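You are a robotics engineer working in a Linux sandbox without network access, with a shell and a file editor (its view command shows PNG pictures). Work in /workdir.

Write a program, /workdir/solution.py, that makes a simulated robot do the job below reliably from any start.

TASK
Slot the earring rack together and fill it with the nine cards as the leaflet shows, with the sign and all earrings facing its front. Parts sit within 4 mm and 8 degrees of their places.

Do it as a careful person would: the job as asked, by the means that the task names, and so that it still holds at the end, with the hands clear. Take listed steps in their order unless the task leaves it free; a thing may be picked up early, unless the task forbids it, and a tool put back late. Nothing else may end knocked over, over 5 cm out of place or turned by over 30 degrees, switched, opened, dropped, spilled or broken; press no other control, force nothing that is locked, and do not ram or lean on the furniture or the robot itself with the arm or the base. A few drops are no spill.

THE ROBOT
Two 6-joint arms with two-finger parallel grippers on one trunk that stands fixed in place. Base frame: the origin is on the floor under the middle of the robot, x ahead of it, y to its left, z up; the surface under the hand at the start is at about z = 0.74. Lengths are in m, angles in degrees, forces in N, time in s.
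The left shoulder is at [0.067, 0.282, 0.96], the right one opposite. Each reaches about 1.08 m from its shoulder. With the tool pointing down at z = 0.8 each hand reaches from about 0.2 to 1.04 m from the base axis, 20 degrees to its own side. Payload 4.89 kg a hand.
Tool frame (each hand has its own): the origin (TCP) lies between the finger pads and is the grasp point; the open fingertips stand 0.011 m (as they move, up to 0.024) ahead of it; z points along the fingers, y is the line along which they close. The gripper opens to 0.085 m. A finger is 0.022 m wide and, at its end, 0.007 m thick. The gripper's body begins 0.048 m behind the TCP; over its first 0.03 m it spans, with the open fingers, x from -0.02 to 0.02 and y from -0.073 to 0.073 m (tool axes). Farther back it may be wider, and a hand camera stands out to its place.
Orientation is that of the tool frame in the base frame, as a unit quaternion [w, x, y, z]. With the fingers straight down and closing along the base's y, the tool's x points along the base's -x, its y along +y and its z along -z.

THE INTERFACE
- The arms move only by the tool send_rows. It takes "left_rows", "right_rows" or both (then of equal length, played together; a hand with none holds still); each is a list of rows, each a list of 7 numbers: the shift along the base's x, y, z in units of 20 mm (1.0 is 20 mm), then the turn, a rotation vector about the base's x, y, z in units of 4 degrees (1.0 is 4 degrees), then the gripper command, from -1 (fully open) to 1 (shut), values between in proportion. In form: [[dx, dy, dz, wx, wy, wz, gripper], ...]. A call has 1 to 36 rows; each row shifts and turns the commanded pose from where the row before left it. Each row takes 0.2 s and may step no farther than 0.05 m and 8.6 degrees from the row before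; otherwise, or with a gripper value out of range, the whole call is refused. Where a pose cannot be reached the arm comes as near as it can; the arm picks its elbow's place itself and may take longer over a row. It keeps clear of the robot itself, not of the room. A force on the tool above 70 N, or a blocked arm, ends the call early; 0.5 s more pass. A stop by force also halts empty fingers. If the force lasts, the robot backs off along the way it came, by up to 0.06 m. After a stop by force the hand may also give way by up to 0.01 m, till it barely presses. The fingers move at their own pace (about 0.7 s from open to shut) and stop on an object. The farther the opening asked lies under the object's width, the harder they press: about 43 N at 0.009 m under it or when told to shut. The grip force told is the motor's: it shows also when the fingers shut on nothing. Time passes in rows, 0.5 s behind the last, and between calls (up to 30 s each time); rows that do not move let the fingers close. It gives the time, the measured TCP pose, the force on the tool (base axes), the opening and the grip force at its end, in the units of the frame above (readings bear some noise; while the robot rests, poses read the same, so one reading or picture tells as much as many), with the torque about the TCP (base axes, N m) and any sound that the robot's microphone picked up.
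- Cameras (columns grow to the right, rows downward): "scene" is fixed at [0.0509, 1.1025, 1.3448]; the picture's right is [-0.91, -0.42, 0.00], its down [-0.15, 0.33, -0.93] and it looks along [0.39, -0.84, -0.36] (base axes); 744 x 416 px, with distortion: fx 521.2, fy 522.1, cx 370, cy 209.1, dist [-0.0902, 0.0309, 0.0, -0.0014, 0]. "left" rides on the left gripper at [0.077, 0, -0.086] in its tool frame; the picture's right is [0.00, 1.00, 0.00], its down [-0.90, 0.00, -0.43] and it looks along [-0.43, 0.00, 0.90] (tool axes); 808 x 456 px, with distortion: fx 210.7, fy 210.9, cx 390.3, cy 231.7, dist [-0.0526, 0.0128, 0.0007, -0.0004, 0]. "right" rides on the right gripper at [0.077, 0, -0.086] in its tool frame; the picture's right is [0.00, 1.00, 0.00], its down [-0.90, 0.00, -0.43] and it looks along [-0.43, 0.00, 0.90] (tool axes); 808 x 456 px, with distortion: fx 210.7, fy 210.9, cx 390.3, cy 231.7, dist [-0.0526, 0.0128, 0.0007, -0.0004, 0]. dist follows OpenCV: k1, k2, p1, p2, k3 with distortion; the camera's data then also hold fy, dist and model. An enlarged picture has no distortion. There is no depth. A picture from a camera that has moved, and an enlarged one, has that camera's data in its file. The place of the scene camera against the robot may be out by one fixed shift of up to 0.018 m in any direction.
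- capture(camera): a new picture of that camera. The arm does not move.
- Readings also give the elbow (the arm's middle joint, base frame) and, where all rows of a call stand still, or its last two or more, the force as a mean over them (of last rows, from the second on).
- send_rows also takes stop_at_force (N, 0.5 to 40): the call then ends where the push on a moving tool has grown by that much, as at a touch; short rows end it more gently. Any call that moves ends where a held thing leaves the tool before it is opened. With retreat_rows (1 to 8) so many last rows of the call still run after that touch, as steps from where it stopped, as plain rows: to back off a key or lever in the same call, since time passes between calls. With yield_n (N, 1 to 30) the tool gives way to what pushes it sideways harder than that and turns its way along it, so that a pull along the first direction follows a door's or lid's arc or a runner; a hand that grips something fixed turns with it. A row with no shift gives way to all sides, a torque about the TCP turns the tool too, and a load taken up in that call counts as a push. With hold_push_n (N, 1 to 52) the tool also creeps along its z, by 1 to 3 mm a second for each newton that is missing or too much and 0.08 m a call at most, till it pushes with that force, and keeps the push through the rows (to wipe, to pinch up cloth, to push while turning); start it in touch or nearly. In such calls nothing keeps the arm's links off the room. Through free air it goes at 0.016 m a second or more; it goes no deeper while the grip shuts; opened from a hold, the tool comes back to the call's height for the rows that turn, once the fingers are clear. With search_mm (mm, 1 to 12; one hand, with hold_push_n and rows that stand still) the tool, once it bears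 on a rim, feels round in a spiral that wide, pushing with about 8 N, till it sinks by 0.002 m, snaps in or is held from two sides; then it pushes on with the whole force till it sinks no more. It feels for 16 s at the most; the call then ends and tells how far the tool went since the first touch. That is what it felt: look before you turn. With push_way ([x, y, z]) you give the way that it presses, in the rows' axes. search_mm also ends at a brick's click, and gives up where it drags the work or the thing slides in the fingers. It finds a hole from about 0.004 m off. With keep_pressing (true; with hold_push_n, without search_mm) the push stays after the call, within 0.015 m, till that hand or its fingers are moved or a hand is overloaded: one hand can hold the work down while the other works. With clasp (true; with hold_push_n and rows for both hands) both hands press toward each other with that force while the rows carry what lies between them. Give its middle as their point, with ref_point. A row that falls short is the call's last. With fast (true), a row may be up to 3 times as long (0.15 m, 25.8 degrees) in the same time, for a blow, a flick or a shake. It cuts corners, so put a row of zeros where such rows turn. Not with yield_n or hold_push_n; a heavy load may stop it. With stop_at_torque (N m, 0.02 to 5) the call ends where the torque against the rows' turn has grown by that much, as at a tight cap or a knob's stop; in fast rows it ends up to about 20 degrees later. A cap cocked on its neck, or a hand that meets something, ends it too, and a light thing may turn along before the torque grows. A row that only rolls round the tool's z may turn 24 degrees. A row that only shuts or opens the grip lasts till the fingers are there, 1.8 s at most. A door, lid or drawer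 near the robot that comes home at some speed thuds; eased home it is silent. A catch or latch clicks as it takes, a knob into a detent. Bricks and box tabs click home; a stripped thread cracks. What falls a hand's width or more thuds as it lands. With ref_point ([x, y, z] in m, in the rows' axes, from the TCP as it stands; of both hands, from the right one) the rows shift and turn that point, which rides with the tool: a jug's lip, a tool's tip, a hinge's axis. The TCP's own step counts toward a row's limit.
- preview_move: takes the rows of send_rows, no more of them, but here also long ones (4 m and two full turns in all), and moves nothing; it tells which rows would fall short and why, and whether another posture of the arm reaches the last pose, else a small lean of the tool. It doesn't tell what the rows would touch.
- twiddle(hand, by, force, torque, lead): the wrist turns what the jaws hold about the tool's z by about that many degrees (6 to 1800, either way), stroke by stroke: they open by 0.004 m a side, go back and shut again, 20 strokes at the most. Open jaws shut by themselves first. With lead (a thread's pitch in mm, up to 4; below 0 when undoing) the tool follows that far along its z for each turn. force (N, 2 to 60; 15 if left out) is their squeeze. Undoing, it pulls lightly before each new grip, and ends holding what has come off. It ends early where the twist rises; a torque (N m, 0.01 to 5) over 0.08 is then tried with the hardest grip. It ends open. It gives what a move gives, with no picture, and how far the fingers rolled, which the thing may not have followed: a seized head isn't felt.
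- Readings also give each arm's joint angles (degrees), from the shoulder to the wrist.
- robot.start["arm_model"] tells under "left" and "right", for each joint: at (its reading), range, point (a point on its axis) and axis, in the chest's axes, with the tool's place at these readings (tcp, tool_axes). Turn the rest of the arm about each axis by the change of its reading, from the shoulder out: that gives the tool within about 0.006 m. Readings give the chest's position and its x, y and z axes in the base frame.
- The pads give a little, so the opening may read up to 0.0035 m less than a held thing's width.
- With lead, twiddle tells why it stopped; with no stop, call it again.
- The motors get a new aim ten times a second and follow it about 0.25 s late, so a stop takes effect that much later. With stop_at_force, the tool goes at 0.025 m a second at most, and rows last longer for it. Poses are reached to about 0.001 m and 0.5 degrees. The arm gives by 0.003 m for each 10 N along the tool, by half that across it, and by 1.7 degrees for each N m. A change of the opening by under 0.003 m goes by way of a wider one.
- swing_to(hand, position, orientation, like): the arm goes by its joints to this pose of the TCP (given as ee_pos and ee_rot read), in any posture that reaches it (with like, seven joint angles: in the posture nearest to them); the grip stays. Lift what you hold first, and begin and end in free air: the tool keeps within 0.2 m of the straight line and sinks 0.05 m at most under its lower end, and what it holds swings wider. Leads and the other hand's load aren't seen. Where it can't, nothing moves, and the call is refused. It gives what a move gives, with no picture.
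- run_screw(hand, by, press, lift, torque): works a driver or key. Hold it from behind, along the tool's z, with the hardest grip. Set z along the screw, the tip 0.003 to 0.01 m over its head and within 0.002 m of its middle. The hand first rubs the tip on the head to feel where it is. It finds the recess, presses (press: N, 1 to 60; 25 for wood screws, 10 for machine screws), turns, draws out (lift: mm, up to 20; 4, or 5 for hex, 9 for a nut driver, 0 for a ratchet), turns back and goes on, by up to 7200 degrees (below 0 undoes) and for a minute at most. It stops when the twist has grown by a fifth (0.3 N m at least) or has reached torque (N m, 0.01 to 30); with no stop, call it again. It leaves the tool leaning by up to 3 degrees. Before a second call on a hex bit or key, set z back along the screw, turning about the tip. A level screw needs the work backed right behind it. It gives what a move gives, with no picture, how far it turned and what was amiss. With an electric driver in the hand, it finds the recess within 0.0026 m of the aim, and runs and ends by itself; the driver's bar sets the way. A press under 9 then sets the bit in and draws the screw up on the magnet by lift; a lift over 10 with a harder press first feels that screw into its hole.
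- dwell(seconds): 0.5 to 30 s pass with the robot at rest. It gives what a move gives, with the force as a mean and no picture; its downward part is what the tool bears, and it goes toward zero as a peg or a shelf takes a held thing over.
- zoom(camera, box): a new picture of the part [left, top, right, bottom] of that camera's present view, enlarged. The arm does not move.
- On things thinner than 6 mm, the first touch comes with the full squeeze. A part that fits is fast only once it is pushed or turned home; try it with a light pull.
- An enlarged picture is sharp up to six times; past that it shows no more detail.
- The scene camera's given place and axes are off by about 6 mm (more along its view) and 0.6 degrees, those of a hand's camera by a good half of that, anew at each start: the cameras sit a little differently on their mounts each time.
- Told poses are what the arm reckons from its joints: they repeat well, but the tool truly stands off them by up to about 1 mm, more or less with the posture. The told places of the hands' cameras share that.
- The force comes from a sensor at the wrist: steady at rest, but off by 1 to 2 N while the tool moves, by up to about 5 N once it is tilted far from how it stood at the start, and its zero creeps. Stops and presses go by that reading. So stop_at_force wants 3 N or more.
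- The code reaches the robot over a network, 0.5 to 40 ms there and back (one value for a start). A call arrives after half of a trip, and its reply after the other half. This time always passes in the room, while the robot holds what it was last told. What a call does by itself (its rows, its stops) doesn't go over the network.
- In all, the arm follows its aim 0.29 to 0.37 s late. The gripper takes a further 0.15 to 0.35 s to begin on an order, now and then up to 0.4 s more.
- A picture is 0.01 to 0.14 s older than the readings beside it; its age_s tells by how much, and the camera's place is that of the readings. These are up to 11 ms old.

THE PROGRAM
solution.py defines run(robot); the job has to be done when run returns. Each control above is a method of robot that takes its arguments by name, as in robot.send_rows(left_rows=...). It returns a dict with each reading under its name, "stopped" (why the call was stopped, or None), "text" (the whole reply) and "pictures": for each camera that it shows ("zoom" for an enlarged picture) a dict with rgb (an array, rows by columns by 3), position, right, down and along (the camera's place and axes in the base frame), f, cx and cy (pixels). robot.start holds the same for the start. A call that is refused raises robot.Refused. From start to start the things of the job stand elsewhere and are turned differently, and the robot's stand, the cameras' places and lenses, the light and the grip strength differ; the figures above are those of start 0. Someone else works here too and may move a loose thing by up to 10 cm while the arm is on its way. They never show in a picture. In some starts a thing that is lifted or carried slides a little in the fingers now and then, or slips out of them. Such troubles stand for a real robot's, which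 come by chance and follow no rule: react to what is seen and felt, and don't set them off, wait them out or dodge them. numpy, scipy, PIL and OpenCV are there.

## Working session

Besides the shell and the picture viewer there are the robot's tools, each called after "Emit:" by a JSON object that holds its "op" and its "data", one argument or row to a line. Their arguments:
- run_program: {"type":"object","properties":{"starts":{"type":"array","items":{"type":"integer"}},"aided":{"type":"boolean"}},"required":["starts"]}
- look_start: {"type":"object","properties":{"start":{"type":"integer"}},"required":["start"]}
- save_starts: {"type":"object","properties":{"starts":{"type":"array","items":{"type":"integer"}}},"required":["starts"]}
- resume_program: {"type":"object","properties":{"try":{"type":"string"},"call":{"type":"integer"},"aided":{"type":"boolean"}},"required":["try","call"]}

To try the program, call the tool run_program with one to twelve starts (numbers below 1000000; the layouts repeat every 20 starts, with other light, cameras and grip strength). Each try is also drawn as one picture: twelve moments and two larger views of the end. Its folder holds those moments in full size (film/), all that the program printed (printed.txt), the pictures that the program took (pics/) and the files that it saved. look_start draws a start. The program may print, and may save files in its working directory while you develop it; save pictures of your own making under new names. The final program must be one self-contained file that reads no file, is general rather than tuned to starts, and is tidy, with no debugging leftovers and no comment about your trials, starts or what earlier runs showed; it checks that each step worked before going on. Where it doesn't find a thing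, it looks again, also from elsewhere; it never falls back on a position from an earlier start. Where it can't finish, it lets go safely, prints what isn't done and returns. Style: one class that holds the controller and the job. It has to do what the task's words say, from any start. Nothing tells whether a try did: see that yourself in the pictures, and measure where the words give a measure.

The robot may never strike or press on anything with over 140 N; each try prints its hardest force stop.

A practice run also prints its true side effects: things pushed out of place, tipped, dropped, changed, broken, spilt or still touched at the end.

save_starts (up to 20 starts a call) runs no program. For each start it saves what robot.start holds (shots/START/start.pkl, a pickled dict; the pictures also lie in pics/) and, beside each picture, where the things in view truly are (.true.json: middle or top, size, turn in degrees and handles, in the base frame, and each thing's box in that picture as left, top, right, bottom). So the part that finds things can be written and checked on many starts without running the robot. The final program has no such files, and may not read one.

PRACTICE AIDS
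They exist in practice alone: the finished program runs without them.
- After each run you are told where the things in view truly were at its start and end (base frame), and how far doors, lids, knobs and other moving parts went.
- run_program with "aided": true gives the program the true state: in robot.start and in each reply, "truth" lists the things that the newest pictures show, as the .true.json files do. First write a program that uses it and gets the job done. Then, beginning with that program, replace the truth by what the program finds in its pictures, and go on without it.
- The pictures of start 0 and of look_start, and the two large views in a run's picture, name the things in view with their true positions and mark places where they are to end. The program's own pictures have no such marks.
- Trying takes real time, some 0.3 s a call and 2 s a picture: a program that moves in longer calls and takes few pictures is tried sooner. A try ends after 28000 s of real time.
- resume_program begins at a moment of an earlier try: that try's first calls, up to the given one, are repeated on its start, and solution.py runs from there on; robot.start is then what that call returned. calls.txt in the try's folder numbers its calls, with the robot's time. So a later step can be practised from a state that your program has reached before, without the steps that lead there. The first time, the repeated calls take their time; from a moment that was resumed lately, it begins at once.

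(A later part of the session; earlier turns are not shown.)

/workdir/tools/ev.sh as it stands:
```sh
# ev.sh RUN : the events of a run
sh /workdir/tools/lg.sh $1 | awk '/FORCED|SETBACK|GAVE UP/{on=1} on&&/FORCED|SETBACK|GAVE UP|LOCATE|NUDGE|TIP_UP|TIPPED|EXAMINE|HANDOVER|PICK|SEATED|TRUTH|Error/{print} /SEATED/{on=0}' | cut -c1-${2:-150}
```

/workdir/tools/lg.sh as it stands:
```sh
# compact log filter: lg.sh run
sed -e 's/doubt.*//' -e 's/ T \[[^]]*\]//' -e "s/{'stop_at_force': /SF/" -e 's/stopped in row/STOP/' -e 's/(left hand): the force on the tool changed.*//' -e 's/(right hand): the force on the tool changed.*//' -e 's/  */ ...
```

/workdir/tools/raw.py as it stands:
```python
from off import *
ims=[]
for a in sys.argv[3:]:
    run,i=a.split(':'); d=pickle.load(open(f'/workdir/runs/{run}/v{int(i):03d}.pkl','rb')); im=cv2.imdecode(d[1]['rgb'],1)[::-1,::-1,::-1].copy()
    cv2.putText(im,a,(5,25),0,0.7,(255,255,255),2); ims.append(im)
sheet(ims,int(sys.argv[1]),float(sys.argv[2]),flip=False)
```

View /workdir/view/a.jpg

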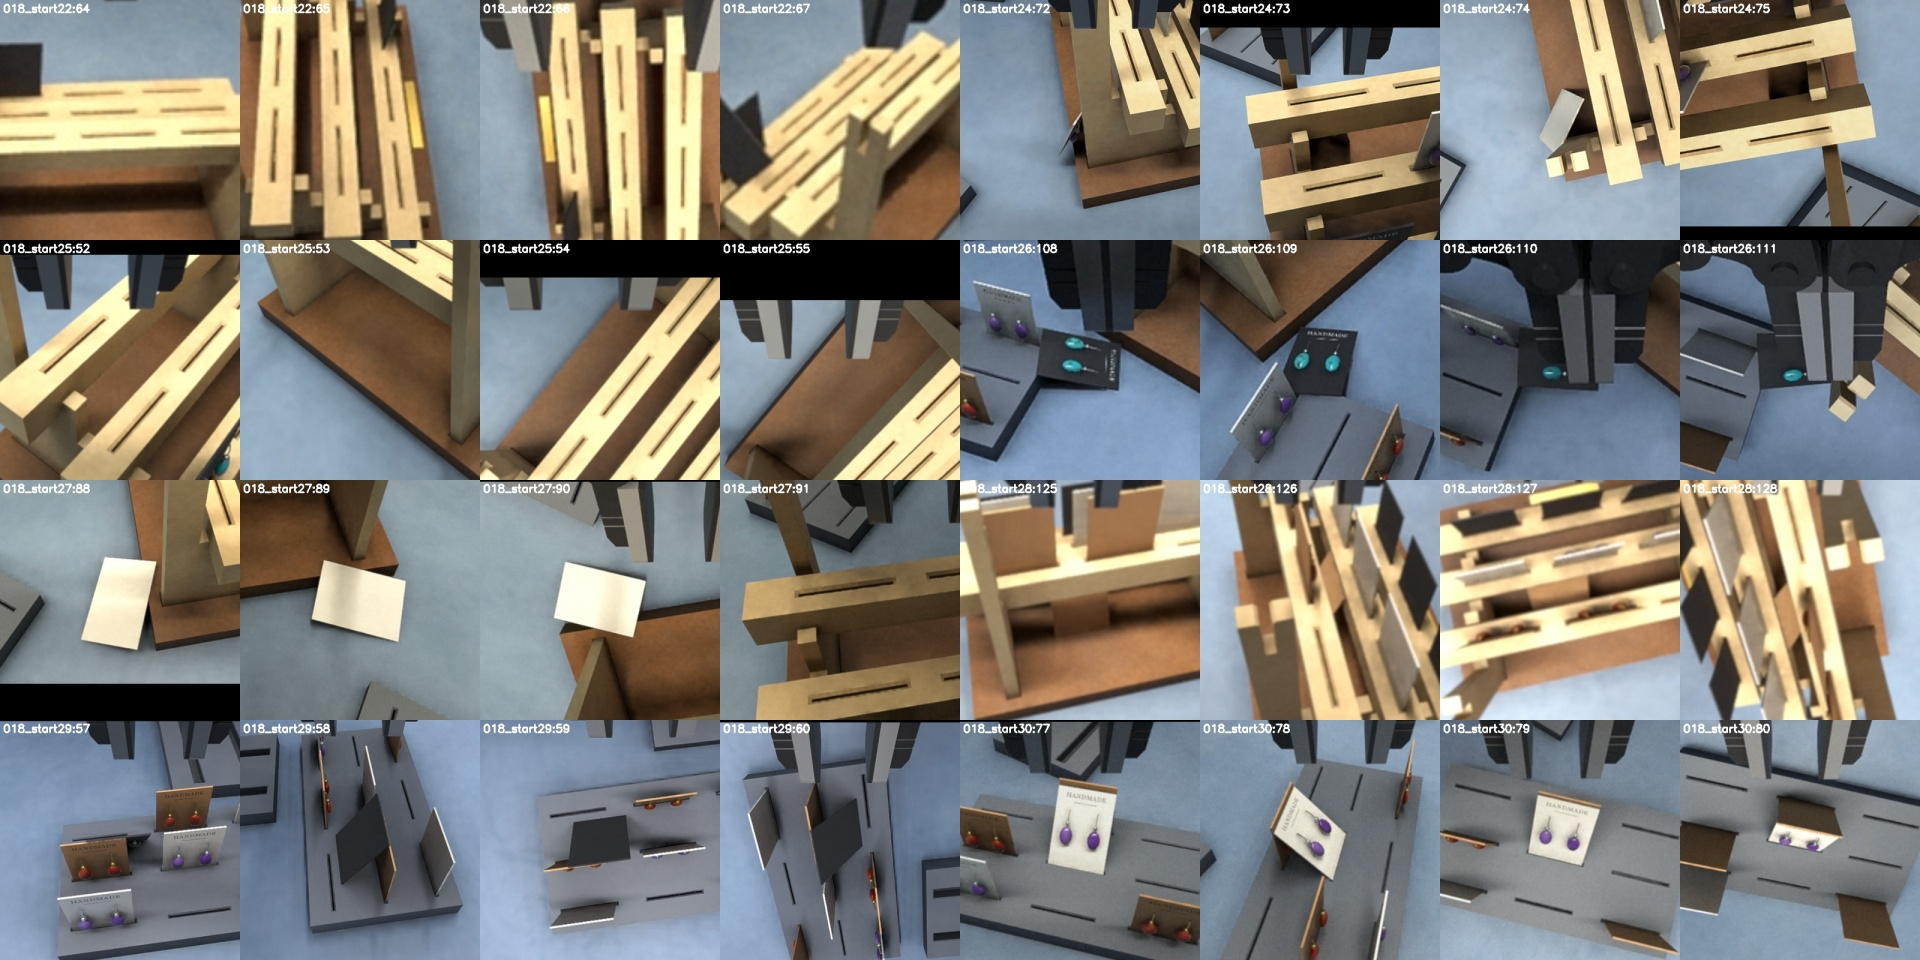

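```bash
cd /workdir && ls runs | sed 's/_start.*//' | sort | uniq -c | tr '\n' ' '; echo; cat tools/drops.py; for r in runs/*; do n=$(basename $r); [ -f $r/log.txt ] || continue; sh tools/lg.sh $n | awk -v n=$n '/FORCED/{f=1} /PICK/{p=$0; k=0} /play/{k++; last=$0} /slipped out|slipped|lost/{ if(!f) print n, substr(p,1,60), "| plays since pick", k, substr(last,1,22); f=0 }' ; done
```

```text
      1 002       1 003       1 004       1 005       6 006       1 007       6 008      12 009      12 010       1 011       1 012       1 013       1 014      12 015       1 016       1 017      12 018 
import sys,re,glob
for run in sys.argv[1:]:
  for d in sorted(glob.glob(f'/workdir/runs/{run}*'),key=lambda d:int(d.split('start')[1])):
    on=False
    for l in open(d+'/log.txt'):
        m=re.match(r'\[(\d+) t(\d+) r(\d+)\] *(.*)',l)
        if not m: continue
        c,t,r,x=m.groups(); x=re.sub(r' +',' ',x).replace('[ ','[')
        if not on and (x.startswith('FORCED') or x.startswith('SETBACK')):
            on=True; seq=[]; head=f'{d.split("_")[1][5:]}@{c} '+('F' if x.startswith('FORCED') else 'n'); t0=int(t); first=None; loc=None
        if not on: continue
        if x.startswith('TRUTH') and first is None: first=re.sub(r'earring |TRUTH ','',x).replace('.','')
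        if x.startswith('LOCATE') and loc is None: loc=re.sub(r'\.\d+','',x[x.index('['):x.index(']')+1])+x[x.index(' y '):x.index(' z ')]
        for k,v in (('LOCATE','l'),('NUDGE','N'),('TIP_UP','T'),('PICK','P'),('EXAMINE','E'),('HANDOVER','H'),('SETBACK','!')):
            if x.startswith(k): seq.append('S' if k=='NUDGE' and ' True ' in x else v)
        if x.startswith('SEATED') or x.startswith('GAVE UP'):
            on=False; print(head,first,'|',loc,'|',''.join(seq)[:44],'OK' if x.startswith('SEATED') else 'FAIL',int(t)-t0)
    if on: print(head,first,'|',loc,'|',''.join(seq)[:44],'OPEN')
010_start16  | plays since pick 84 [277 t644] play l 5 er
010_start18  | plays since pick 17 [92 t227] play r 6 err
010_start18  | plays since pick 30 [134 t322] play r 12 S
010_start19  | plays since pick 34 [140 t320] play l 10 S
010_start2  | plays since pick 21 [107 t269] play r 12 S
010_start2  | plays since pick 84 [288 t692] play l 10 S
010_start2  | plays since pick 92 [316 t768] play r 12 S
010_start4  | plays since pick 34 [147 t348] play l 5 er
010_start8  | plays since pick 86 [282 t667] play l 10 S
010_start9  | plays since pick 34 [140 t327] play l 5 er
013_start9  | plays since pick 5 [35 t451] play r 11 SF
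015_start0 [101 t247] PICK rail [440.93 -156.55 739.18] right tip [0. 0 | plays since pick 4 [108 t267] play r 6 SF
015_start0 [153 t387] PICK black card [603.74 188.72 747.52] left tip [ | plays since pick 4 [159 t399] play l 5 SF
015_start11 [128 t313] PICK rail [595.05 -285.18 739.58] right tip [0. 0 | plays since pick 5 [136 t332] play r 37 e
015_start14 [1917 t6576] PICK brown card [803.85 270.34 746.26] left tip | plays since pick 205 [2161 t7221] play l 8 
015_start2 [1168 t3959] PICK brown card [591.01 188.08 746.99] left tip | plays since pick 5 [1177 t3996] play l 42
015_start5 [203 t458] PICK white card [531.63 301.48 746.97] left tip [ | plays since pick 4 [209 t474] play l 5 SF
015_start5 [234 t541] PICK white card [470.31 356.37 746.6 ] left tip [ | plays since pick 4 [240 t556] play l 5 SF
015_start5 [283 t653] PICK brown card [569.66 314.66 746.57] left tip [ | plays since pick 4 [289 t666] play l 5 SF
018_start20 [81 t192] PICK rail [719.83 -343.67 739.67] right tip [0. 0. | plays since pick 4 [87 t206] play r 6 SF1
018_start20 [189 t456] PICK black card [565.88 263.85 746.97] left tip [ | plays since pick 4 [195 t468] play l 5 SF
018_start20 [275 t647] PICK white card [606.63 261.65 746.72] left tip [ | plays since pick 4 [281 t660] play l 5 SF
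018_start20 [424 t1010] PICK sign [763.23 -290.49 742. ] right tip [45.  | plays since pick 4 [430 t1042] play r 6 S
```

```bash
cd /workdir && grep -h "HUNT" runs/018_start*/log.txt | cut -c1-210; sh tools/ev.sh 018_start22 200 | tail -16
```

```text
[102 t242 r339] HUNT rail [(0.31, 0.68, array([ 682., -343.,  753.])), (0.3, 0.6, array([ 685., -343.,  757.])), (0.29, 0.58, array([ 685., -337.,  757.]))]
[205 t492 r676] HUNT black card [(0.35, 0.79, array([565., 264., 779.])), (0.26, 0.77, array([563., 264., 779.])), (0.29, 0.59, array([563., 264., 787.]))]
[225 t546 r738] HUNT black card [(0.26, 0.75, array([564., 264., 779.])), (0.27, 0.6, array([563., 264., 777.])), (0.29, 0.51, array([563., 264., 788.]))]
[291 t685 r907] HUNT white card [(0.35, 0.71, array([606., 262., 779.])), (0.23, 0.68, array([604., 262., 790.])), (0.19, 0.63, array([607., 262., 791.]))]
[374 t878 r1125] HUNT brown card [(0.52, 0.96, array([646., 331., 759.])), (0.38, 0.76, array([642., 331., 759.]))]
[424 t1010 r1290] HUNT sign [(0.4, 0.64, array([ 740., -290.,  744.])), (0.4, 0.63, array([ 740., -290.,  744.])), (0.41, 0.58, array([ 740., -277.,  744.]))]
[441 t1066 r1345] HUNT sign [(0.59, 0.96, array([ 747., -304.,  744.])), (0.48, 0.64, array([ 747., -310.,  744.])), (0.44, 0.6, array([ 746., -298.,  744.]))]
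[455 t1115 r1404] HUNT sign [(0.56, 1.0, array([ 749., -251.,  743.])), (0.44, 1.0, array([ 749., -251.,  743.])), (0.41, 0.63, array([ 749., -244.,  746.]))]
[177 t425 r604] HUNT black card [(0.28, 0.46, array([594., -63., 794.])), (0.27, 0.43, array([594., -64., 794.])), (0.27, 0.41, array([594., -60., 782.]))]
[187 t459 r643] HUNT black card [(0.3, 0.54, array([ 633., -120.,  792.])), (0.31, 0.49, array([ 632., -104.,  779.])), (0.3, 0.47, array([632., -85., 783.]))]
[198 t499 r690] HUNT black card [(0.22, 0.97, array([632., -93., 789.])), (0.22, 0.87, array([593., -70., 781.])), (0.23, 0.86, array([594., -74., 779.]))]
[306 t759 r997] HUNT sign [(0.28, 0.96, array([ 648., -198.,  763.])), (0.22, 0.7, array([ 635., -203.,  763.])), (0.35, 0.57, array([ 697., -375.,  774.]))]
[244 t593 r784] HUNT white card [(0.27, 0.83, array([540., -62., 789.])), (0.17, 0.69, array([539., -64., 794.])), (0.16, 0.61, array([541., -61., 782.]))]
[171 t403 r565] HUNT black card [(0.15, 0.88, array([536.,  61., 746.])), (0.14, 0.87, array([541.,  56., 745.])), (0.15, 0.85, array([516.,  76., 746.]))]
[90 t230 r309] HUNT panel [(0.26, 0.92, array([587.,  58., 801.])), (0.14, 0.91, array([587.,  58., 801.])), (0.19, 0.56, array([585.,  56., 807.]))]
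[105 t285 r382] HUNT panel [(0.17, 0.93, array([587.,  57., 800.])), (0.17, 0.93, array([587.,  57., 800.])), (0.13, 0.93, array([587.,  57., 800.]))]
[119 t331 r449] HUNT panel [(0.23, 0.94, array([587.,  57., 800.])), (0.13, 0.53, array([587.,  56., 801.])), (0.12, 0.44, array([591.,  58., 793.]))]
[133 t380 r525] HUNT panel [(0.16, 0.89, array([596.,  50., 805.])), (0.15, 0.9, array([596.,  50., 805.])), (0.14, 0.51, array([596.,  52., 798.]))]
[149 t440 r598] HUNT panel [(0.13, 0.48, array([631.,  37., 792.])), (0.35, 0.12, array([525., -55., 847.])), (0.35, 0.09, array([795., 206., 849.]))]
[160 t478 r651] HUNT panel [(0.12, 0.85, array([630.,  43., 793.])), (0.1, 0.83, array([630.,  43., 794.])), (0.17, 0.62, array([630.,  44., 793.]))]
[172 t522 r708] HUNT panel [(0.19, 0.8, array([631.,  42., 796.])), (0.13, 0.72, array([631.,  40., 800.])), (0.1, 0.62, array([635.,  52., 771.]))]
[186 t567 r758] HUNT panel [(0.4, 0.94, array([629.,  42., 793.])), (0.33, 0.93, array([629.,  42., 793.])), (0.28, 0.94, array([629.,  42., 793.]))]
[308 t870 r1097] HUNT black card [(0.42, 0.91, array([574., 158., 758.]))]
[323 t928 r1165] HUNT black card [(0.12, 0.4, array([531., 170., 776.])), (0.11, 0.37, array([513., 205., 781.])), (0.1, 0.34, array([529., 161., 765.]))]
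[333 t963 r1215] HUNT black card [(0.29, 0.92, array([543., 156., 751.])), (0.19, 0.62, array([590.,  23., 772.])), (0.19, 0.59, array([569.,  13., 783.]))]
[171 t403 r558] HUNT black card [(0.54, 0.85, array([ 685., -169.,  752.]))]
[185 t458 r622] HUNT black card [(0.73, 0.98, array([ 566., -212.,  746.]))]
[203 t529 r693] HUNT black card [(0.65, 0.83, array([ 471., -134.,  746.]))]
[217 t575 r749] HUNT black card [(0.7, 0.92, array([ 426., -111.,  746.]))]
[296 t789 r1006] HUNT white card [(0.48, 0.95, array([637.,  28., 752.]))]
[231 t559 r741] HUNT white card [(0.39, 0.89, array([635.,  82., 754.])), (0.2, 0.54, array([637., -53., 792.])), (0.21, 0.48, array([638., -73., 781.]))]
[246 t615 r808] HUNT white card [(0.7, 1.0, array([509.,  75., 745.]))]
[359 t930 r1200] HUNT brown card [(0.2, 0.68, array([641., -51., 789.])), (0.14, 0.61, array([643., -51., 793.])), (0.14, 0.46, array([650., -96., 786.]))]
[369 t971 r1244] HUNT brown card [(0.14, 0.68, array([640., -51., 788.])), (0.15, 0.54, array([689., -69., 780.])), (0.15, 0.5, array([654., -92., 781.]))]
[380 t1011 r1294] HUNT brown card [(0.16, 0.53, array([613., -76., 786.])), (0.17, 0.5, array([606., -65., 795.])), (0.17, 0.49, array([ 626., -122.,  778.]))]
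[391 t1060 r1347] HUNT brown card [(0.2, 0.68, array([641., -51., 789.])), (0.14, 0.49, array([ 639., -106.,  778.])), (0.16, 0.37, array([649., -96., 788.]))]
[401 t1103 r1400] HUNT brown card [(0.12, 0.81, array([640., -51., 788.])), (0.13, 0.64, array([664., -86., 782.])), (0.13, 0.52, array([ 656., -107.,  779.]))]
[192 t461 r624] HUNT black card [(0.38, 0.84, array([711., 349., 786.])), (0.24, 0.54, array([717., 350., 777.])), (0.24, 0.51, array([718., 350., 775.]))]
[129 t308 r418] HUNT rail [(0.41, 0.83, array([ 453., -343.,  752.])), (0.38, 0.83, array([ 453., -343.,  752.])), (0.32, 0.83, array([ 453., -343.,  752.]))]
[248 t585 r769] HUNT white card [(0.32, 0.83, array([520., 317., 775.])), (0.38, 0.63, array([528., 315., 786.]))]
[123 t296] SETBACK the rail was not where it had been
[123 t296] PICK rail [438.61 -237.87 739.8 ] right tip [0. 0. 7.] z [0.17 -0. -0.98] w 22 world z [-0.17 0.03 -0.98]
[136 t324] SEATED rail [0. 32. 85.]
[162 t383] FORCED DROP black card [614.83 1.69 955.6 ]
[163 t390] TRUTH black earring card [658. -9. 815.] 93.0 7
[163 t390] TRUTH black earring card [646. 9. 846.] 31.0 61
[165 t393] SETBACK the black card slipped out of the fingers
[198 t499] LOCATE black card [632.18 -93.23 789.05] y [-1. -0.08 -0.04] z [0.04 0.09 -1. ] False False
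[198 t499] SETBACK no hand gets at the black card
[198 t499] SETBACK no hand gets at the black card
[198 t499] SETBACK no hand gets at the black card
[198 t499] SETBACK no hand gets at the black card
[198 t499] SETBACK no hand gets at the black card
[198 t499] SETBACK no hand gets at the black card
[198 t499] GAVE UP black card no hand gets at the black card
```

```bash
cd /workdir && for r in 009 010; do for d in runs/${r}_*; do n=$(basename $d); sh tools/lg.sh $n | grep -i -B3 "slip\|left the\|GAVE" | grep -v "fit \|held" | cut -c1-170 | head -5 | sed "s/^/$n /"; done; done | head -70
```

```text
009_start0 [165 t385] PLAN black card [650.05 330.49 746.7 ] left tip [0. 0. 50.] z [0. 0. -1.] x [-1. 0. -0.] seat [64. -48. 37.]
009_start0 [168 t392] play l 10 SF7} err [-0.01 -0.05 0.42 0.08 0.08 0.29] F [-0.4 0.6 -0.4] w16.8 
009_start0 --
009_start0  ~~~~~~~^^^^^^^^^^^^^^^^^^^^^^^^^^^^^^^^^^^^^^^^^^^^^^^^^^^^^^^^^^^^^
009_start0  File "solution.py", line 373, in go
009_start14 [191 t435] PLAN white card [776.69 203.76 745.98] left tip [8. 0. 50.] z [-0. 0. -1.] x [1. -0. -0.] seat [-64. -8. 67.]
009_start14 [194 t444] play l 10 SF7} err [0.07 0.49 0.29 -0.2 0.28 0.2 ] F [-0.1 0.4 1.3] w16.8 
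009_start14 --
009_start14  ~~~~~~~^^^^^^^^^^^^^^^^^^^^^^^^^^^^^^^^^^^^^^^^^^^^^^^^^^^^^^^^^^^^^
009_start14  File "solution.py", line 373, in go
009_start2 [124 t301] play r 12 SF7} err [-0.2 0.01 0.04 -0.24 -0.28 -0.18] F [-0.1 1.3 0.4] w42.5 
009_start2 [126 t305] play r 6 err [-0.03 0.12 0.17 -0.18 -0.03 -0.1 ] F [0. 0.8 -1.3] w22.0 
009_start2 [127 t307] TRUTH slotted rail [624. -398. 751.] -83.0 0
009_start2 --
009_start2  ~~~~~~~^^^^^^^^^^^^^^^^^
009_start4 [47 t130] PLAN panel [829.72 117.08 745.15] left tip [0. -46. 18.] z [0. 0.26 -0.97] x [-0. -0.97 -0.26] seat [-85. 0. 0.]
009_start4 [50 t138] play l 12 SF7} err [0.78 0.79 0.46 0.2 0.28 -0.07] F [-0.3 0.5 1.1] w29.5 
009_start4 [52 t142] TRUTH stepped side panel [837. 116. 852.] -98.0 5
009_start4 --
009_start4  ~~~~~~~^^^^^^^^^^^^^^^^^^^^^^^^^^^^^^^^^^^^^^^^^^^^^^^^^^^^^^^^^^^^^
009_start6 [72 t196] play r 12 SF7} err [-8.94 1.61 -14.71 -0.79 -0.95 0.12] F [-0.6 2.7 0.7] w30.0 
009_start6 [73 t196] play r 1 err [-11.21 1.41 -15.09 -0.69 -1.19 -0.03] F [-0.8 2.6 0.7] w9.2 STOP 1 (right hand): the arm was blocked (forearm on something outside); the commanded
009_start6 [74 t199] TRUTH stepped side panel [801. 206. 852.] -84.0 5
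009_start6 --
009_start6  ~~~~~~~^^^^^^^^^^^^^^^^^^^^^^^^^^^^^^^^^^^^^^^^^^^^^^^^^^^^^^^^^^^^^
010_start16 [275 t641] play l 10 SF7} err [-0.17 0.05 -0.03 -0.12 0.2 -0.02] F [0. -0.2 0.6] w16.7 
010_start16 [277 t644] play l 5 err [-0.43 0.2 -0.23 0.35 0.08 -0.02] F [0.1 -0.1 -0.4] w1.4 
010_start16 [277 t648] SETBACK the brown card slipped out of the fingers
010_start18 [92 t227] play r 6 err [0.76 1.11 0.16 -0.13 0.32 0.17] F [-0.3 -0.2 -1.2] w21.9 
010_start18 [94 t239] SETBACK the rail slipped out of the fingers
010_start18 --
010_start18 [131 t313] PLAN rail [599.39 -289.87 739.76] right tip [0. 0. 7.] z [-0.17 0. -0.98] x [-0.98 0. 0.17] seat [0. 32. 85.]
010_start18 [134 t322] play r 12 SF7} err [0.36 0.06 0.16 -0.29 -0.21 -0.52] F [-0.7 -0.2 0.3] w42.4 
010_start19 [137 t312] PLAN black card [599.35 231.23 746.98] left tip [0. 0. 50.] z [0. 0. -1.] x [-1. 0. -0.] seat [-64. -48. 37.]
010_start19 [140 t320] play l 10 SF7} err [-0.55 0.06 0.38 0.15 0.17 -0.12] F [0.2 0.1 0.5] w16.6 
010_start19 [141 t323] SETBACK the black card slipped out of the fingers
010_start2 [103 t254] PLAN rail [687.96 -481.51 740.1 ] right tip [0. 0. 7.] z [0. 0. -1.] x [-1. 0. -0.] seat [0. -8. 55.]
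010_start2 [107 t269] play r 12 SF7} err [-0.37 0.14 0.33 -0.48 0.17 0.17] F [0. 1.1 0.1] w42.5 
010_start2 [108 t273] SETBACK the rail slipped out of the fingers
010_start2 --
010_start2 [285 t681] PLAN brown card [554.96 260.5 747.06] left tip [8. 0. 50.] z [-0. 0. -1.] x [1. -0. -0.] seat [-64. 32. 97.]
010_start4 [147 t348] play l 5 err [-0.41 0.58 0.95 0. 0. 0.16] F [-0.1 0.3 0.1] w1.2 
010_start4 [148 t360] SETBACK the black card slipped out of the fingers
010_start8 [279 t657] PLAN brown card [661.89 281.39 746.33] left tip [8. 0. 50.] z [0. 0. -1.] x [-1. 0. -0.] seat [-64. 32. 97.]
010_start8 [282 t667] play l 10 SF7} err [0.14 -0.19 0.55 0.16 -0.03 -0.05] F [-0.3 -0.2 0.7] w16.9 
010_start8 [283 t670] SETBACK the brown card slipped out of the fingers
010_start9 [138 t325] play l 10 SF7} err [-0.09 0.43 0.03 -0.16 -0.01 0.56] F [0.4 -0.1 0.3] w17.2 
010_start9 [140 t327] play l 5 err [-0.27 0.3 0.63 0. 0. 0.56] F [0. 0.1 -0.1] w1.3 
010_start9 [140 t333] SETBACK the black card slipped out of the fingers
```

```bash
cd /workdir/tools && python3 raw.py 4 0.6 018_start22:55 018_start22:56 018_start22:57 018_start22:58; grep -n "FORCED" -A12 ../runs/018_start22/log.txt | cut -c1-140 | tail -9
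```

```text
266-[165 t393 r560]   play l 4  err [ 0.86  0.69  1.14  0.01 -0.46 -0.2 ] F [-1.3  0.4 -0.2] T [-0.07 -0.18  0.01] w16.8/32.4 
267-[165 t393 r560] SETBACK the black card slipped out of the fingers
268-[166 t395 r561]   play l 2 {'stop_at_force': 10} err [ 0.61  0.52  0.84  0.01 -0.46 -0.2 ] F [-0.6  0.5  0. ] T [-0.07 -0.1  -0.04] w16.
269-[177 t425 r594]   fit refit v [54, 55, 56] m0.68 moved [-0.65  0.23 -0.04  0.18 -0.1  -0.24]
270-[177 t425 r594]   fit refit v [54, 55, 56] m0.60 moved [ 2.26  1.37  0.98  0.04  0.02 -0.09]
271-[177 t425 r594]   fit refit v [54, 55, 56] m0.77 moved [-1.53 -0.28 -0.11 -0.01 -0.    0.18]
272-[177 t425 r594]   fit refit v [54, 55, 56] m0.85 moved [ 0.17  0.03  0.53 -0.06  0.08 -0.18]
273-[177 t425 r604]   fit locate v [54, 55, 56] m0.46 moved [ 1.19 -0.6   3.09 -1.38 -4.78 -0.52]
274-[177 t425 r604]   fit locate v [54, 55, 56] m0.41 moved [-0.18 -0.44  0.73 -0.6   1.2  -0.04]
```

View /workdir/view/a.jpg

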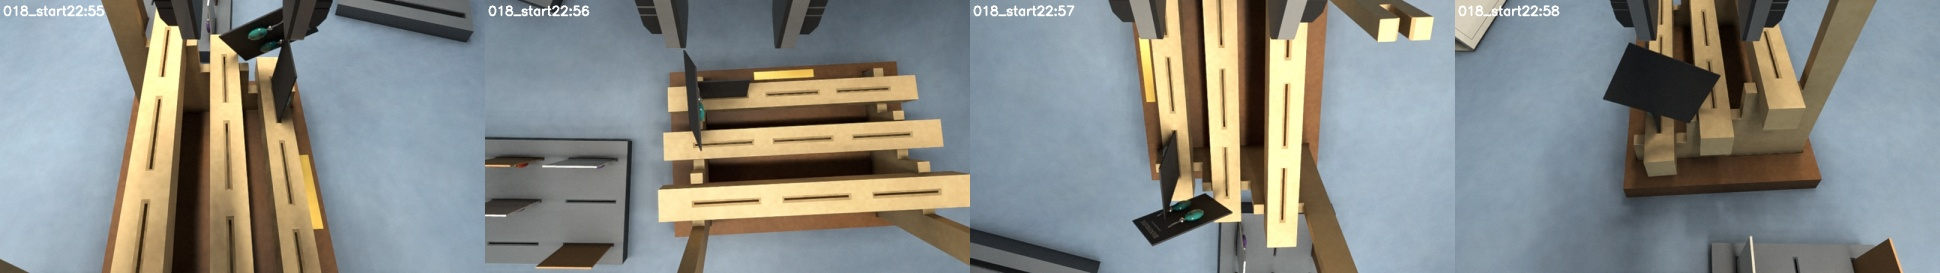

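```bash
cd /workdir && python3 tools/drops.py 015 | cut -c1-170; grep -n "def drags" -A22 src_bak_015/p4_job.py | cut -c1-190; for n in 0 2 5 11 14; do sh tools/ev.sh 015_start$n 130 | grep -A2 NUDGE | grep "NUDGE\|LOCATE" | head -6; done
```

```text
0@108 n None | [441 -157 751 ] y [-0.81 0.59 0. ] | !lP OK 66
0@159 n None | [795 223 776] y [0.17 0.89 -0.41] | !!!!lP!!l!!!!! FAIL 506
0@418 F brown card [679 257 755] -930 112 | [677 257 753] y [-0.35 0.02 -0.94] | !lPEH OK 133
1@154 F black card [570 -24 756] 1790 66 | [569 -26 753 ] y [-0.02 -0.4 -0.92] | !lPEH OK 128
1@223 F white card [661 46 761] -1180 90 | [661 44 764] y [-0. -0.02 1. ] | !lNlNlSlSl!!!!! FAIL 262
1@300 F white card [663 84 761] -980 90 | [663 82 764] y [-0.01 -0.01 1. ] | !lNlNlNlNlSlNlNlNlNlNlNlTEH OK 821
1@545 F white card [621 192 748] -1100 108 | [619 191 750] y [-0.29 0.1 0.95] | !lNlNlNlNlNlNlNlNlNlNlNlNlNlNlNlNlNlNlNlNlNl FAIL 3432
1@1520 F brown card [700 -7 756] -1210 69 | [700 -10 759] y [0.17 -0.42 0.89] | !lSlSlSlSlSlSlSlSlSlSlSlSlSlSlSlSlSlSlSlSlSl FAIL 1690
1@1923 n None | None | ! OK 20
2@179 F black card [649 96 752] -1380 90 | [647 93 749] y [-0.29 -0.26 -0.92] | !lNlNlPEH OK 266
2@268 F white card [561 103 761] -810 90 | [561 102 763] y [0. 0.01 1. ] | !lNlSlNlNlNlNlNlNlNlNlNlNlNlNlNlNlNlNlNlNlNl FAIL 1952
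2@846 F white card [604 51 751] 60 68 | [603 51 753 ] y [-0.02 0.38 0.92] | !lNlNlNlNlNlNlNl!!!!! FAIL 454
2@969 F white card [615 -12 845] 930 3 | [820 200 755] y [-0.02 0.03 1. ] | !l!!!!! FAIL 132
2@1011 F brown card [495 19 748] -610 104 | [494 17 750 ] y [-0.27 -0.02 0.96] | !lNlNlNlNlNlN!N!N!N!N!N!N!N!N!N!N!N!N!N!N! FAIL 563
2@1155 F brown card [542 71 760] 440 88 | [591 187 778] y [1. 0.04 -0. ] | !lP!lNl!!!!! FAIL 160
2@1208 n None | None | !P OK 40
3@259 F brown card [477 123 761] -1160 90 | [477 123 763] y [0. 0.01 1. ] | !lNlSlSlSlSlSlNlNlNlNlNlNlNlNlNlNlNlNlNlNlNl FAIL 2105
5@88 n None | None | !P OK 38
5@209 n None | [530 301 778] y [0.94 0.33 0.03] | !lP OK 63
5@240 n None | [470 356 778] y [0.94 0.33 0.01] | !lP OK 65
5@289 n None | [569 314 778] y [0.94 0.33 0.02] | !lP OK 66
7@134 F None | [600 143 778] y [0.89 -0.45 0.05] | !lP OK 83
7@183 n None | [675 -118 816] y [-0.19 0.98 0. ] | !l OK 30
7@219 F white card [640 40 743] -690 90 | [639 39 745 ] y [0. 0. 1.] | !lNlNlTEH OK 282
7@309 F white card [670 -81 845] 100 2 | [669 -80 845] y [-0.21 0.98 0.05] | !l OK 94
8@159 F black card [620 67 753] 540 101 | [620 67 751] y [0.06 -0.25 -0.97] | !lNlN OPEN
11@136 n None | [556 -286 751. ] y [-0. -0. -1.] | !lPEH!EH!E!E!E!E!E! FAIL 405
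12@229 F white card [665 -88 818] 140 145 | [664 -90 820] y [0.19 -0.78 0.6 ] | !l!!!!! FAIL 92
13@136 F black card [602 160 750] -1580 79 | [602 159 751] y [-0.15 -0.28 0.95] | !lNlNlNlNlNlNlNlNlNlNlNlNlNlNlNlNlNlNlNlNlNl OK 2303
13@820 F black card [706 195 751] -970 72 | [708. 194 753] y [0.29 -0.16 0.94] | !lNlNlNlNlNlNlNlNlNlNlNlNlNlNlNlNlNlNlN!!!!! FAIL 1160
13@1155 n None | None | ! OK 13
13@1188 F white card [624 157 757] -810 95 | [625 155 759] y [-0.03 -0.44 0.9 ] | !lSlSlSlNlNlNlNlNlNlNlNlNlNlNlNlNlNlNlNlNlNl FAIL 2050
13@1773 F brown card [559 202 755] -1160 90 | [559 199 756] y [-0.33 -0.66 0.67] | !lPEH OK 121
13@1839 F white card [680 148 751] -1060 72 | [665 119 754] y [-0.02 -0.64 0.77] | !l!!!!! FAIL 47
14@191 F white card [514 -26 779] -1080 90 | None | !!!!!! FAIL 558
14@351 F white card [727 205 761] -1110 90 | [727 203 762] y [-0.01 0.01 1. ] | !lNlNlNlNlNlNlNlNlNlNlNlNlNlNlNlNlNlNlNlNlNl FAIL 3433
14@1301 F white card [621 175 743] -1480 90 | [621 173 745 ] y [-0. 0. 1.] | !lNlNlNlNlNlNlNlNlNlNlNlNlNlNlNlNlNlNlNlNlNl FAIL 2017
14@1902 F brown card [579 -118 875] 1560 3 | [578 -121 875] y [-0.41 -0.91 0.05] | !l OK 46
14@2161 n brown card [732 68 743] 310 90 | [732 69 748] y [-0.19 -0.2 0.96] | !lNlNlNlNlNlNlNlNlNlN FAIL 518
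17@159 F black card [643 30 815] 1760 3 | [642 26 813] y [-0.06 -1. 0.05] | !l OK 33
17@177 F black card [607 213 790] -1210 5 | [608 211 787] y [0.86 -0.51 0.09] | !lP OK 67
17@210 F white card [623 109 748] -1320 79 | [623 108 749] y [0.04 -0.25 0.97] | !lNl!!!!! FAIL 90
17@243 F white card [569 218 761] -940 90 | [612 108 749] y [0.03 -0.26 0.97] | !lNlNlNlNlNlNlNlNlNlNlNlNlNlNlNlNlNlNlNlNlNl FAIL 3407
17@1221 F brown card [605 230 761] -870 90 | [604 229 763] y [-0. 0.01 1. ] | !lNlSlNlNlNlNlNlNlNlNlNlT!lT!lT!lT!lT! FAIL 848
17@1494 F brown card [547 272 764] -800 141 | [605 106 749] y [0.04 -0.25 0.97] | !lNlNlNlNlNlNlNlNlNlNlNlNlNlNlNlNlNlNlNlNlNl FAIL 2091
172:    def drags(self, part):
173-        """Ways for a fingertip on the back of a flat part that take it towards free table, the best first."""
174-        centre, others = carry(part.pose, middle(part.model)), joined(self.obstacles(part))
175-        steps = np.array([carry(turn(z=bearing), [length, 0, 0]) for bearing in range(0, 360, 15) for length in (15, 40, 70, 100, 140)])
176-        merits = self.openness(part, centre + steps) - 0.15 * np.linalg.norm(steps, axis=1) + self.lot.uniform(0, 8, len(steps))
177-        crosswise = 90 - heading(part.pose) % 180
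178-        for step, angle in itertools.product(steps[np.argsort(-merits)], (crosswise, 0) if part.kind == "card" else [0]):
179-            path = [shift(*(centre + share * step)) @ turn(z=share ** 2 * angle) for share in np.linspace(0, 1, 12)]
180-            if gap(joined([(part.model, shift(z=3) @ pose @ shift(*-centre) @ part.pose) for pose in path[1:]]), others) > 0:
181-                yield [shift(z=extent(part.model).min() + 4 * (part.kind == "card")) @ pose for pose in path]
182-
183-    def sweeps(self, card):
184-        """Ways for a fingertip that catch a leaning card at a lower corner and take its foot away from what it leans on."""
185-        feet = sorted(carry(card.pose, grid((-22.5, 22.5), [0], (0, 64))), key=lambda point: point[2])[:2]
186-        foot, far = self.lot.permutation(feet)
187-        for inset, swing, (first, second) in itertools.product((4, 0, -4), (40, 20), ((foot, far), (far, foot))):
188-            along = unit((second - first) * [1, 1, 0])
189-            outward = np.cross(along, [0, 0, 1])
190-            outward *= np.sign(outward @ (first - carry(card.pose, middle(CARD))))
191-            steps = [-19 * along, -6 * along, *(length * unit(along + np.tan(np.radians(swing)) * outward) - 6 * along for length in range(10, 71, 10))]
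192-            yield [shift(*(first + step - inset * outward + [0, 0, 2])) @ turn(z=np.degrees(np.arctan2(along[1], along[0]))) for step in steps]
193-
194-    def nudge(self, part):
[203 t497] NUDGE left [647.2 93.68 754.12] [681.84 113.68 754.12] 48.06168299473822 False 90 0
[219 t559] LOCATE black card [655.98 93.4 740.7 ] y [-0. 0. -1.] z [0.7 -0.71 -0. ] False False
[219 t559] NUDGE left [655.98 93.4 745.4 ] [684.27 121.69 745.4 ] 45.2314852836144 False 90 0
[234 t612] LOCATE black card [678.44 109.09 740.7 ] y [-0. 0. -1.] z [0.87 -0.49 -0. ] False False
[281 t741] NUDGE left [561.6 102.44 768.47] [682.85 172.44 768.47] -8.903934214033598 False -90 0
[297 t802] LOCATE white card [621.31 128.89 754.16] y [0.42 -0. 0.91] z [-0.91 0.01 0.42] False False
[366 t1056] NUDGE left [727.7 203.44 767.07] [592.47 239.67 767.07] 21.170360071705403 False 90 0
[391 t1140] LOCATE white card [703.57 211.3 751.52] y [-0.36 0.13 0.92] z [-0.88 0.29 -0.38] False False
[391 t1140] NUDGE left [703.57 211.3 756.22] [568.34 247.54 756.22] 18.698102193265473 False 90 20
[416 t1234] LOCATE white card [704.76 211.44 750.92] y [-0.37 0.13 0.92] z [-0.87 0.29 -0.39] False False
[416 t1234] NUDGE left [704.76 211.44 755.62] [569.53 247.68 755.62] 18.46637634142886 False 90 20
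[441 t1329] LOCATE white card [704.53 211.21 751.2 ] y [-0.37 0.13 0.92] z [-0.87 0.29 -0.39] False False
```

```bash
cd /workdir && cat tools/t_push.py; cat tools/hunts.py; cat tools/t_hunt.py | head -50
```

```text
from off import *
WALL={0:(1095,-640),2:(1095,-710),4:(990,-745),6:(1040,-590),7:(1145,-695),8:(1105,-695),9:(1095,-595),10:(995,-600),11:(995,-635),12:(1090,-695),13:(1085,-640),14:(1150,-645),1:(1095,-690),3:(995,-645),5:(995,-600)}
def scene(run,rng):
    """layout of a run at the card stage, k cards already in the rack"""
    n=int(run.split('start')[1])
    i=next(i for i in range(7,60) if any(' card' in t['name'] for t in pickle.load(open(f'/workdir/runs/{run}/v{i:03d}.pkl','rb'))[4]['things']))
    b,v=restore(run,i); b.note=lambda *a:None
    if 'walls' not in v.state: b.corner=corner_shape(*WALL.get(n%20,(990,-590)))
    b.load={h:None for h in SIDE}
    for t in b.things: t.origin=t.seat=None
    todo=[(name,s) for name,seats in LEAFLET_STEPS for s in (seats[:1] if name=='rail' else seats)]
    k=5+rng.integers(9)
    for name,seat in todo[:k]:
        b.take_seat(next(t for t in b.things if t.name==name and t.seat is None),seat)
    card=next(t for t in b.things if t.name==todo[k][0] and t.seat is None)
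    return b,card,b.base.pose@todo[k][1]
def lay(b,card,xy,yaw):
    tray=next(t for t in b.things if t.kind=='card holder'); q=carry(inv(tray.pose),[*xy,746])
    z=761.1 if abs(q[0])<100 and abs(q[1])<54 else 745.1
    others=joined(b.obstacles(card))
    for r in range(0,60,3):
        for a in np.radians(np.arange(0,360,30)):
            p=np.r_[xy+r*np.array([np.cos(a),np.sin(a)]),z]; q=carry(inv(tray.pose),p)
            if z>750 and not(abs(q[0])<100 and abs(q[1])<54): continue
            pose=shift(*p)@turn(z=yaw)@turn(x=90)@shift(z=-32)
            if gap(joined([(CARD,shift(z=0.5)@pose)]),others)>0: card.pose=pose; return True
    return False
if __name__=='__main__':
  rng=np.random.default_rng(int(sys.argv[1])); res=[]
  for run in sys.argv[2:]:
    for rep in range(4):
        b,card,seat=scene(run,rng); fake(b); home=card.pose[:2,3]; card.host=None
        if not lay(b,card,home+rng.uniform(0,0.8)*(seat[:2,3]-home)+rng.normal(0,20,2),rng.uniform(0,360)): continue
        out=[]; t0=time.time(); ok=False
        for k in range(12):
            c=carry(card.pose,middle(CARD)); out.append(f'({c[0]:.0f},{c[1]:.0f}{"T" if c[2]>750 else ""})')
            t=b.plan_tipping(card)
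            if t:
                try: b.tip_up(card,t); ok=True; break
                except Setback as e: out.append('x'); lay(b,card,c[:2],heading(card.pose)); card.astray=False; continue
            got=[]; b.note=lambda *a:got.append(a)
            try: b.nudge(card)
            except Setback as e: out.append(str(e)); break
            a=next(g for g in got if g[0]=='NUDGE'); bearing=np.degrees(np.arctan2(a[3][1],a[3][0])); out.append(f'{a[1][0]}{np.degrees(np.arccos(min(-a[5][2],1))):.0f}')
            yaw=heading(card.pose); yaw-=((yaw-bearing+45)%90-45)*0.8+rng.normal(0,10)
            lay(b,card,carry(card.pose,middle(CARD))[:2]-8*unit(a[3][:2])+rng.normal(0,6,2),yaw)
        res.append(k if ok else 99); print(run,'OK' if ok else 'FAIL',*out,round(time.time()-t0),flush=True)
  print(res)
import re,glob,sys,numpy as np
rows=[]
for d in sorted(glob.glob(f'/workdir/runs/{sys.argv[1]}*')):
    T=[]; last=None
    L=open(d+'/log.txt').read().split('\n')
    for i,l in enumerate(L):
        m=re.search(r'TRUTH (.*?) \[(.*?)\]',l)
        if m: T.append((m.group(1),np.array(m.group(2).split(),float)))
        if 'HUNT' in l:
            c=[(float(a),float(b),np.array(p.split(','),float)) for a,b,p in re.findall(r'\((-?[\d.]+), ([\d.]+), array\(\[(.*?)\]',l)]
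            s,mm,p=max(c,key=lambda c:c[0]+c[1])
            name=re.search(r'HUNT (\w+)',l).group(1)
            dist=min([np.linalg.norm(p-t) for n,t in T if name in n] or [999])
            rows.append((s,mm,dist,d[-7:],l[1:l.index(' ')],p))
ok=[r for r in rows if r[2]<7]; bad=[r for r in rows if r[2]>=7]
print(len(ok),len(bad))
print('true, lowest sums',[(r[0],r[1],r[3],r[4]) for r in sorted(ok,key=lambda r:r[0]+r[1])[:12]])
print('false, highest sums',[(r[0],r[1],round(r[2]),r[3],r[4]) for r in sorted(bad,key=lambda r:-r[0]-r[1])[:22]])
from off import *
def case(run,ids,radius=130,show=True):
    b,v=restore(run,ids[0]); views=[load(b,run,i,True) for i in ids]
    part=next(t for t in b.things if t.origin is not None and t.seat is None)
    t0=time.time()
    poses,scores=b.hunt(views,part,part.pose[:3,3],radius,[part.origin[1],part.pose])
    m=middle(part.model); seen=[]
    print(run,part.name,'lost at',carry(part.pose,m),'t',round(time.time()-t0,1))
    for p,s in zip(poses,scores):
        c=carry(p,m)
        if all(np.linalg.norm(c-k)>5 for k in seen) and len(seen)<4:
            f=b.fit(views,part.model,p,(3,3,3,4,4,4),None,b.obstacles(part),p@shift(*m))
            print('  ',c,round(s,2),'n',sum(np.linalg.norm(carry(q,m)-c)<5 for q in poses),'fit',carry(f.pose,m),round(f.match,2),'normal',f.pose[:3,1]); seen.append(c)
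    ims=[]
    for v in views:
        c=b.clues(v,b.obstacles(part)); im=draw(b,v,[(part.model,poses[0])],screens=b.obstacles(part))
        im[np.min(c.distances[:-1],axis=0)==0]=(0,255,255); im[(c.distances[-1]>0),1]//=2
        ims.append(im)
    return ims
if __name__=='__main__':
    ims=case('010_start4',[51,52,53])+case('010_start9',[47,48,49])+case('010_start16',[89,90,91])
    sheet(ims,3,0.75)
```

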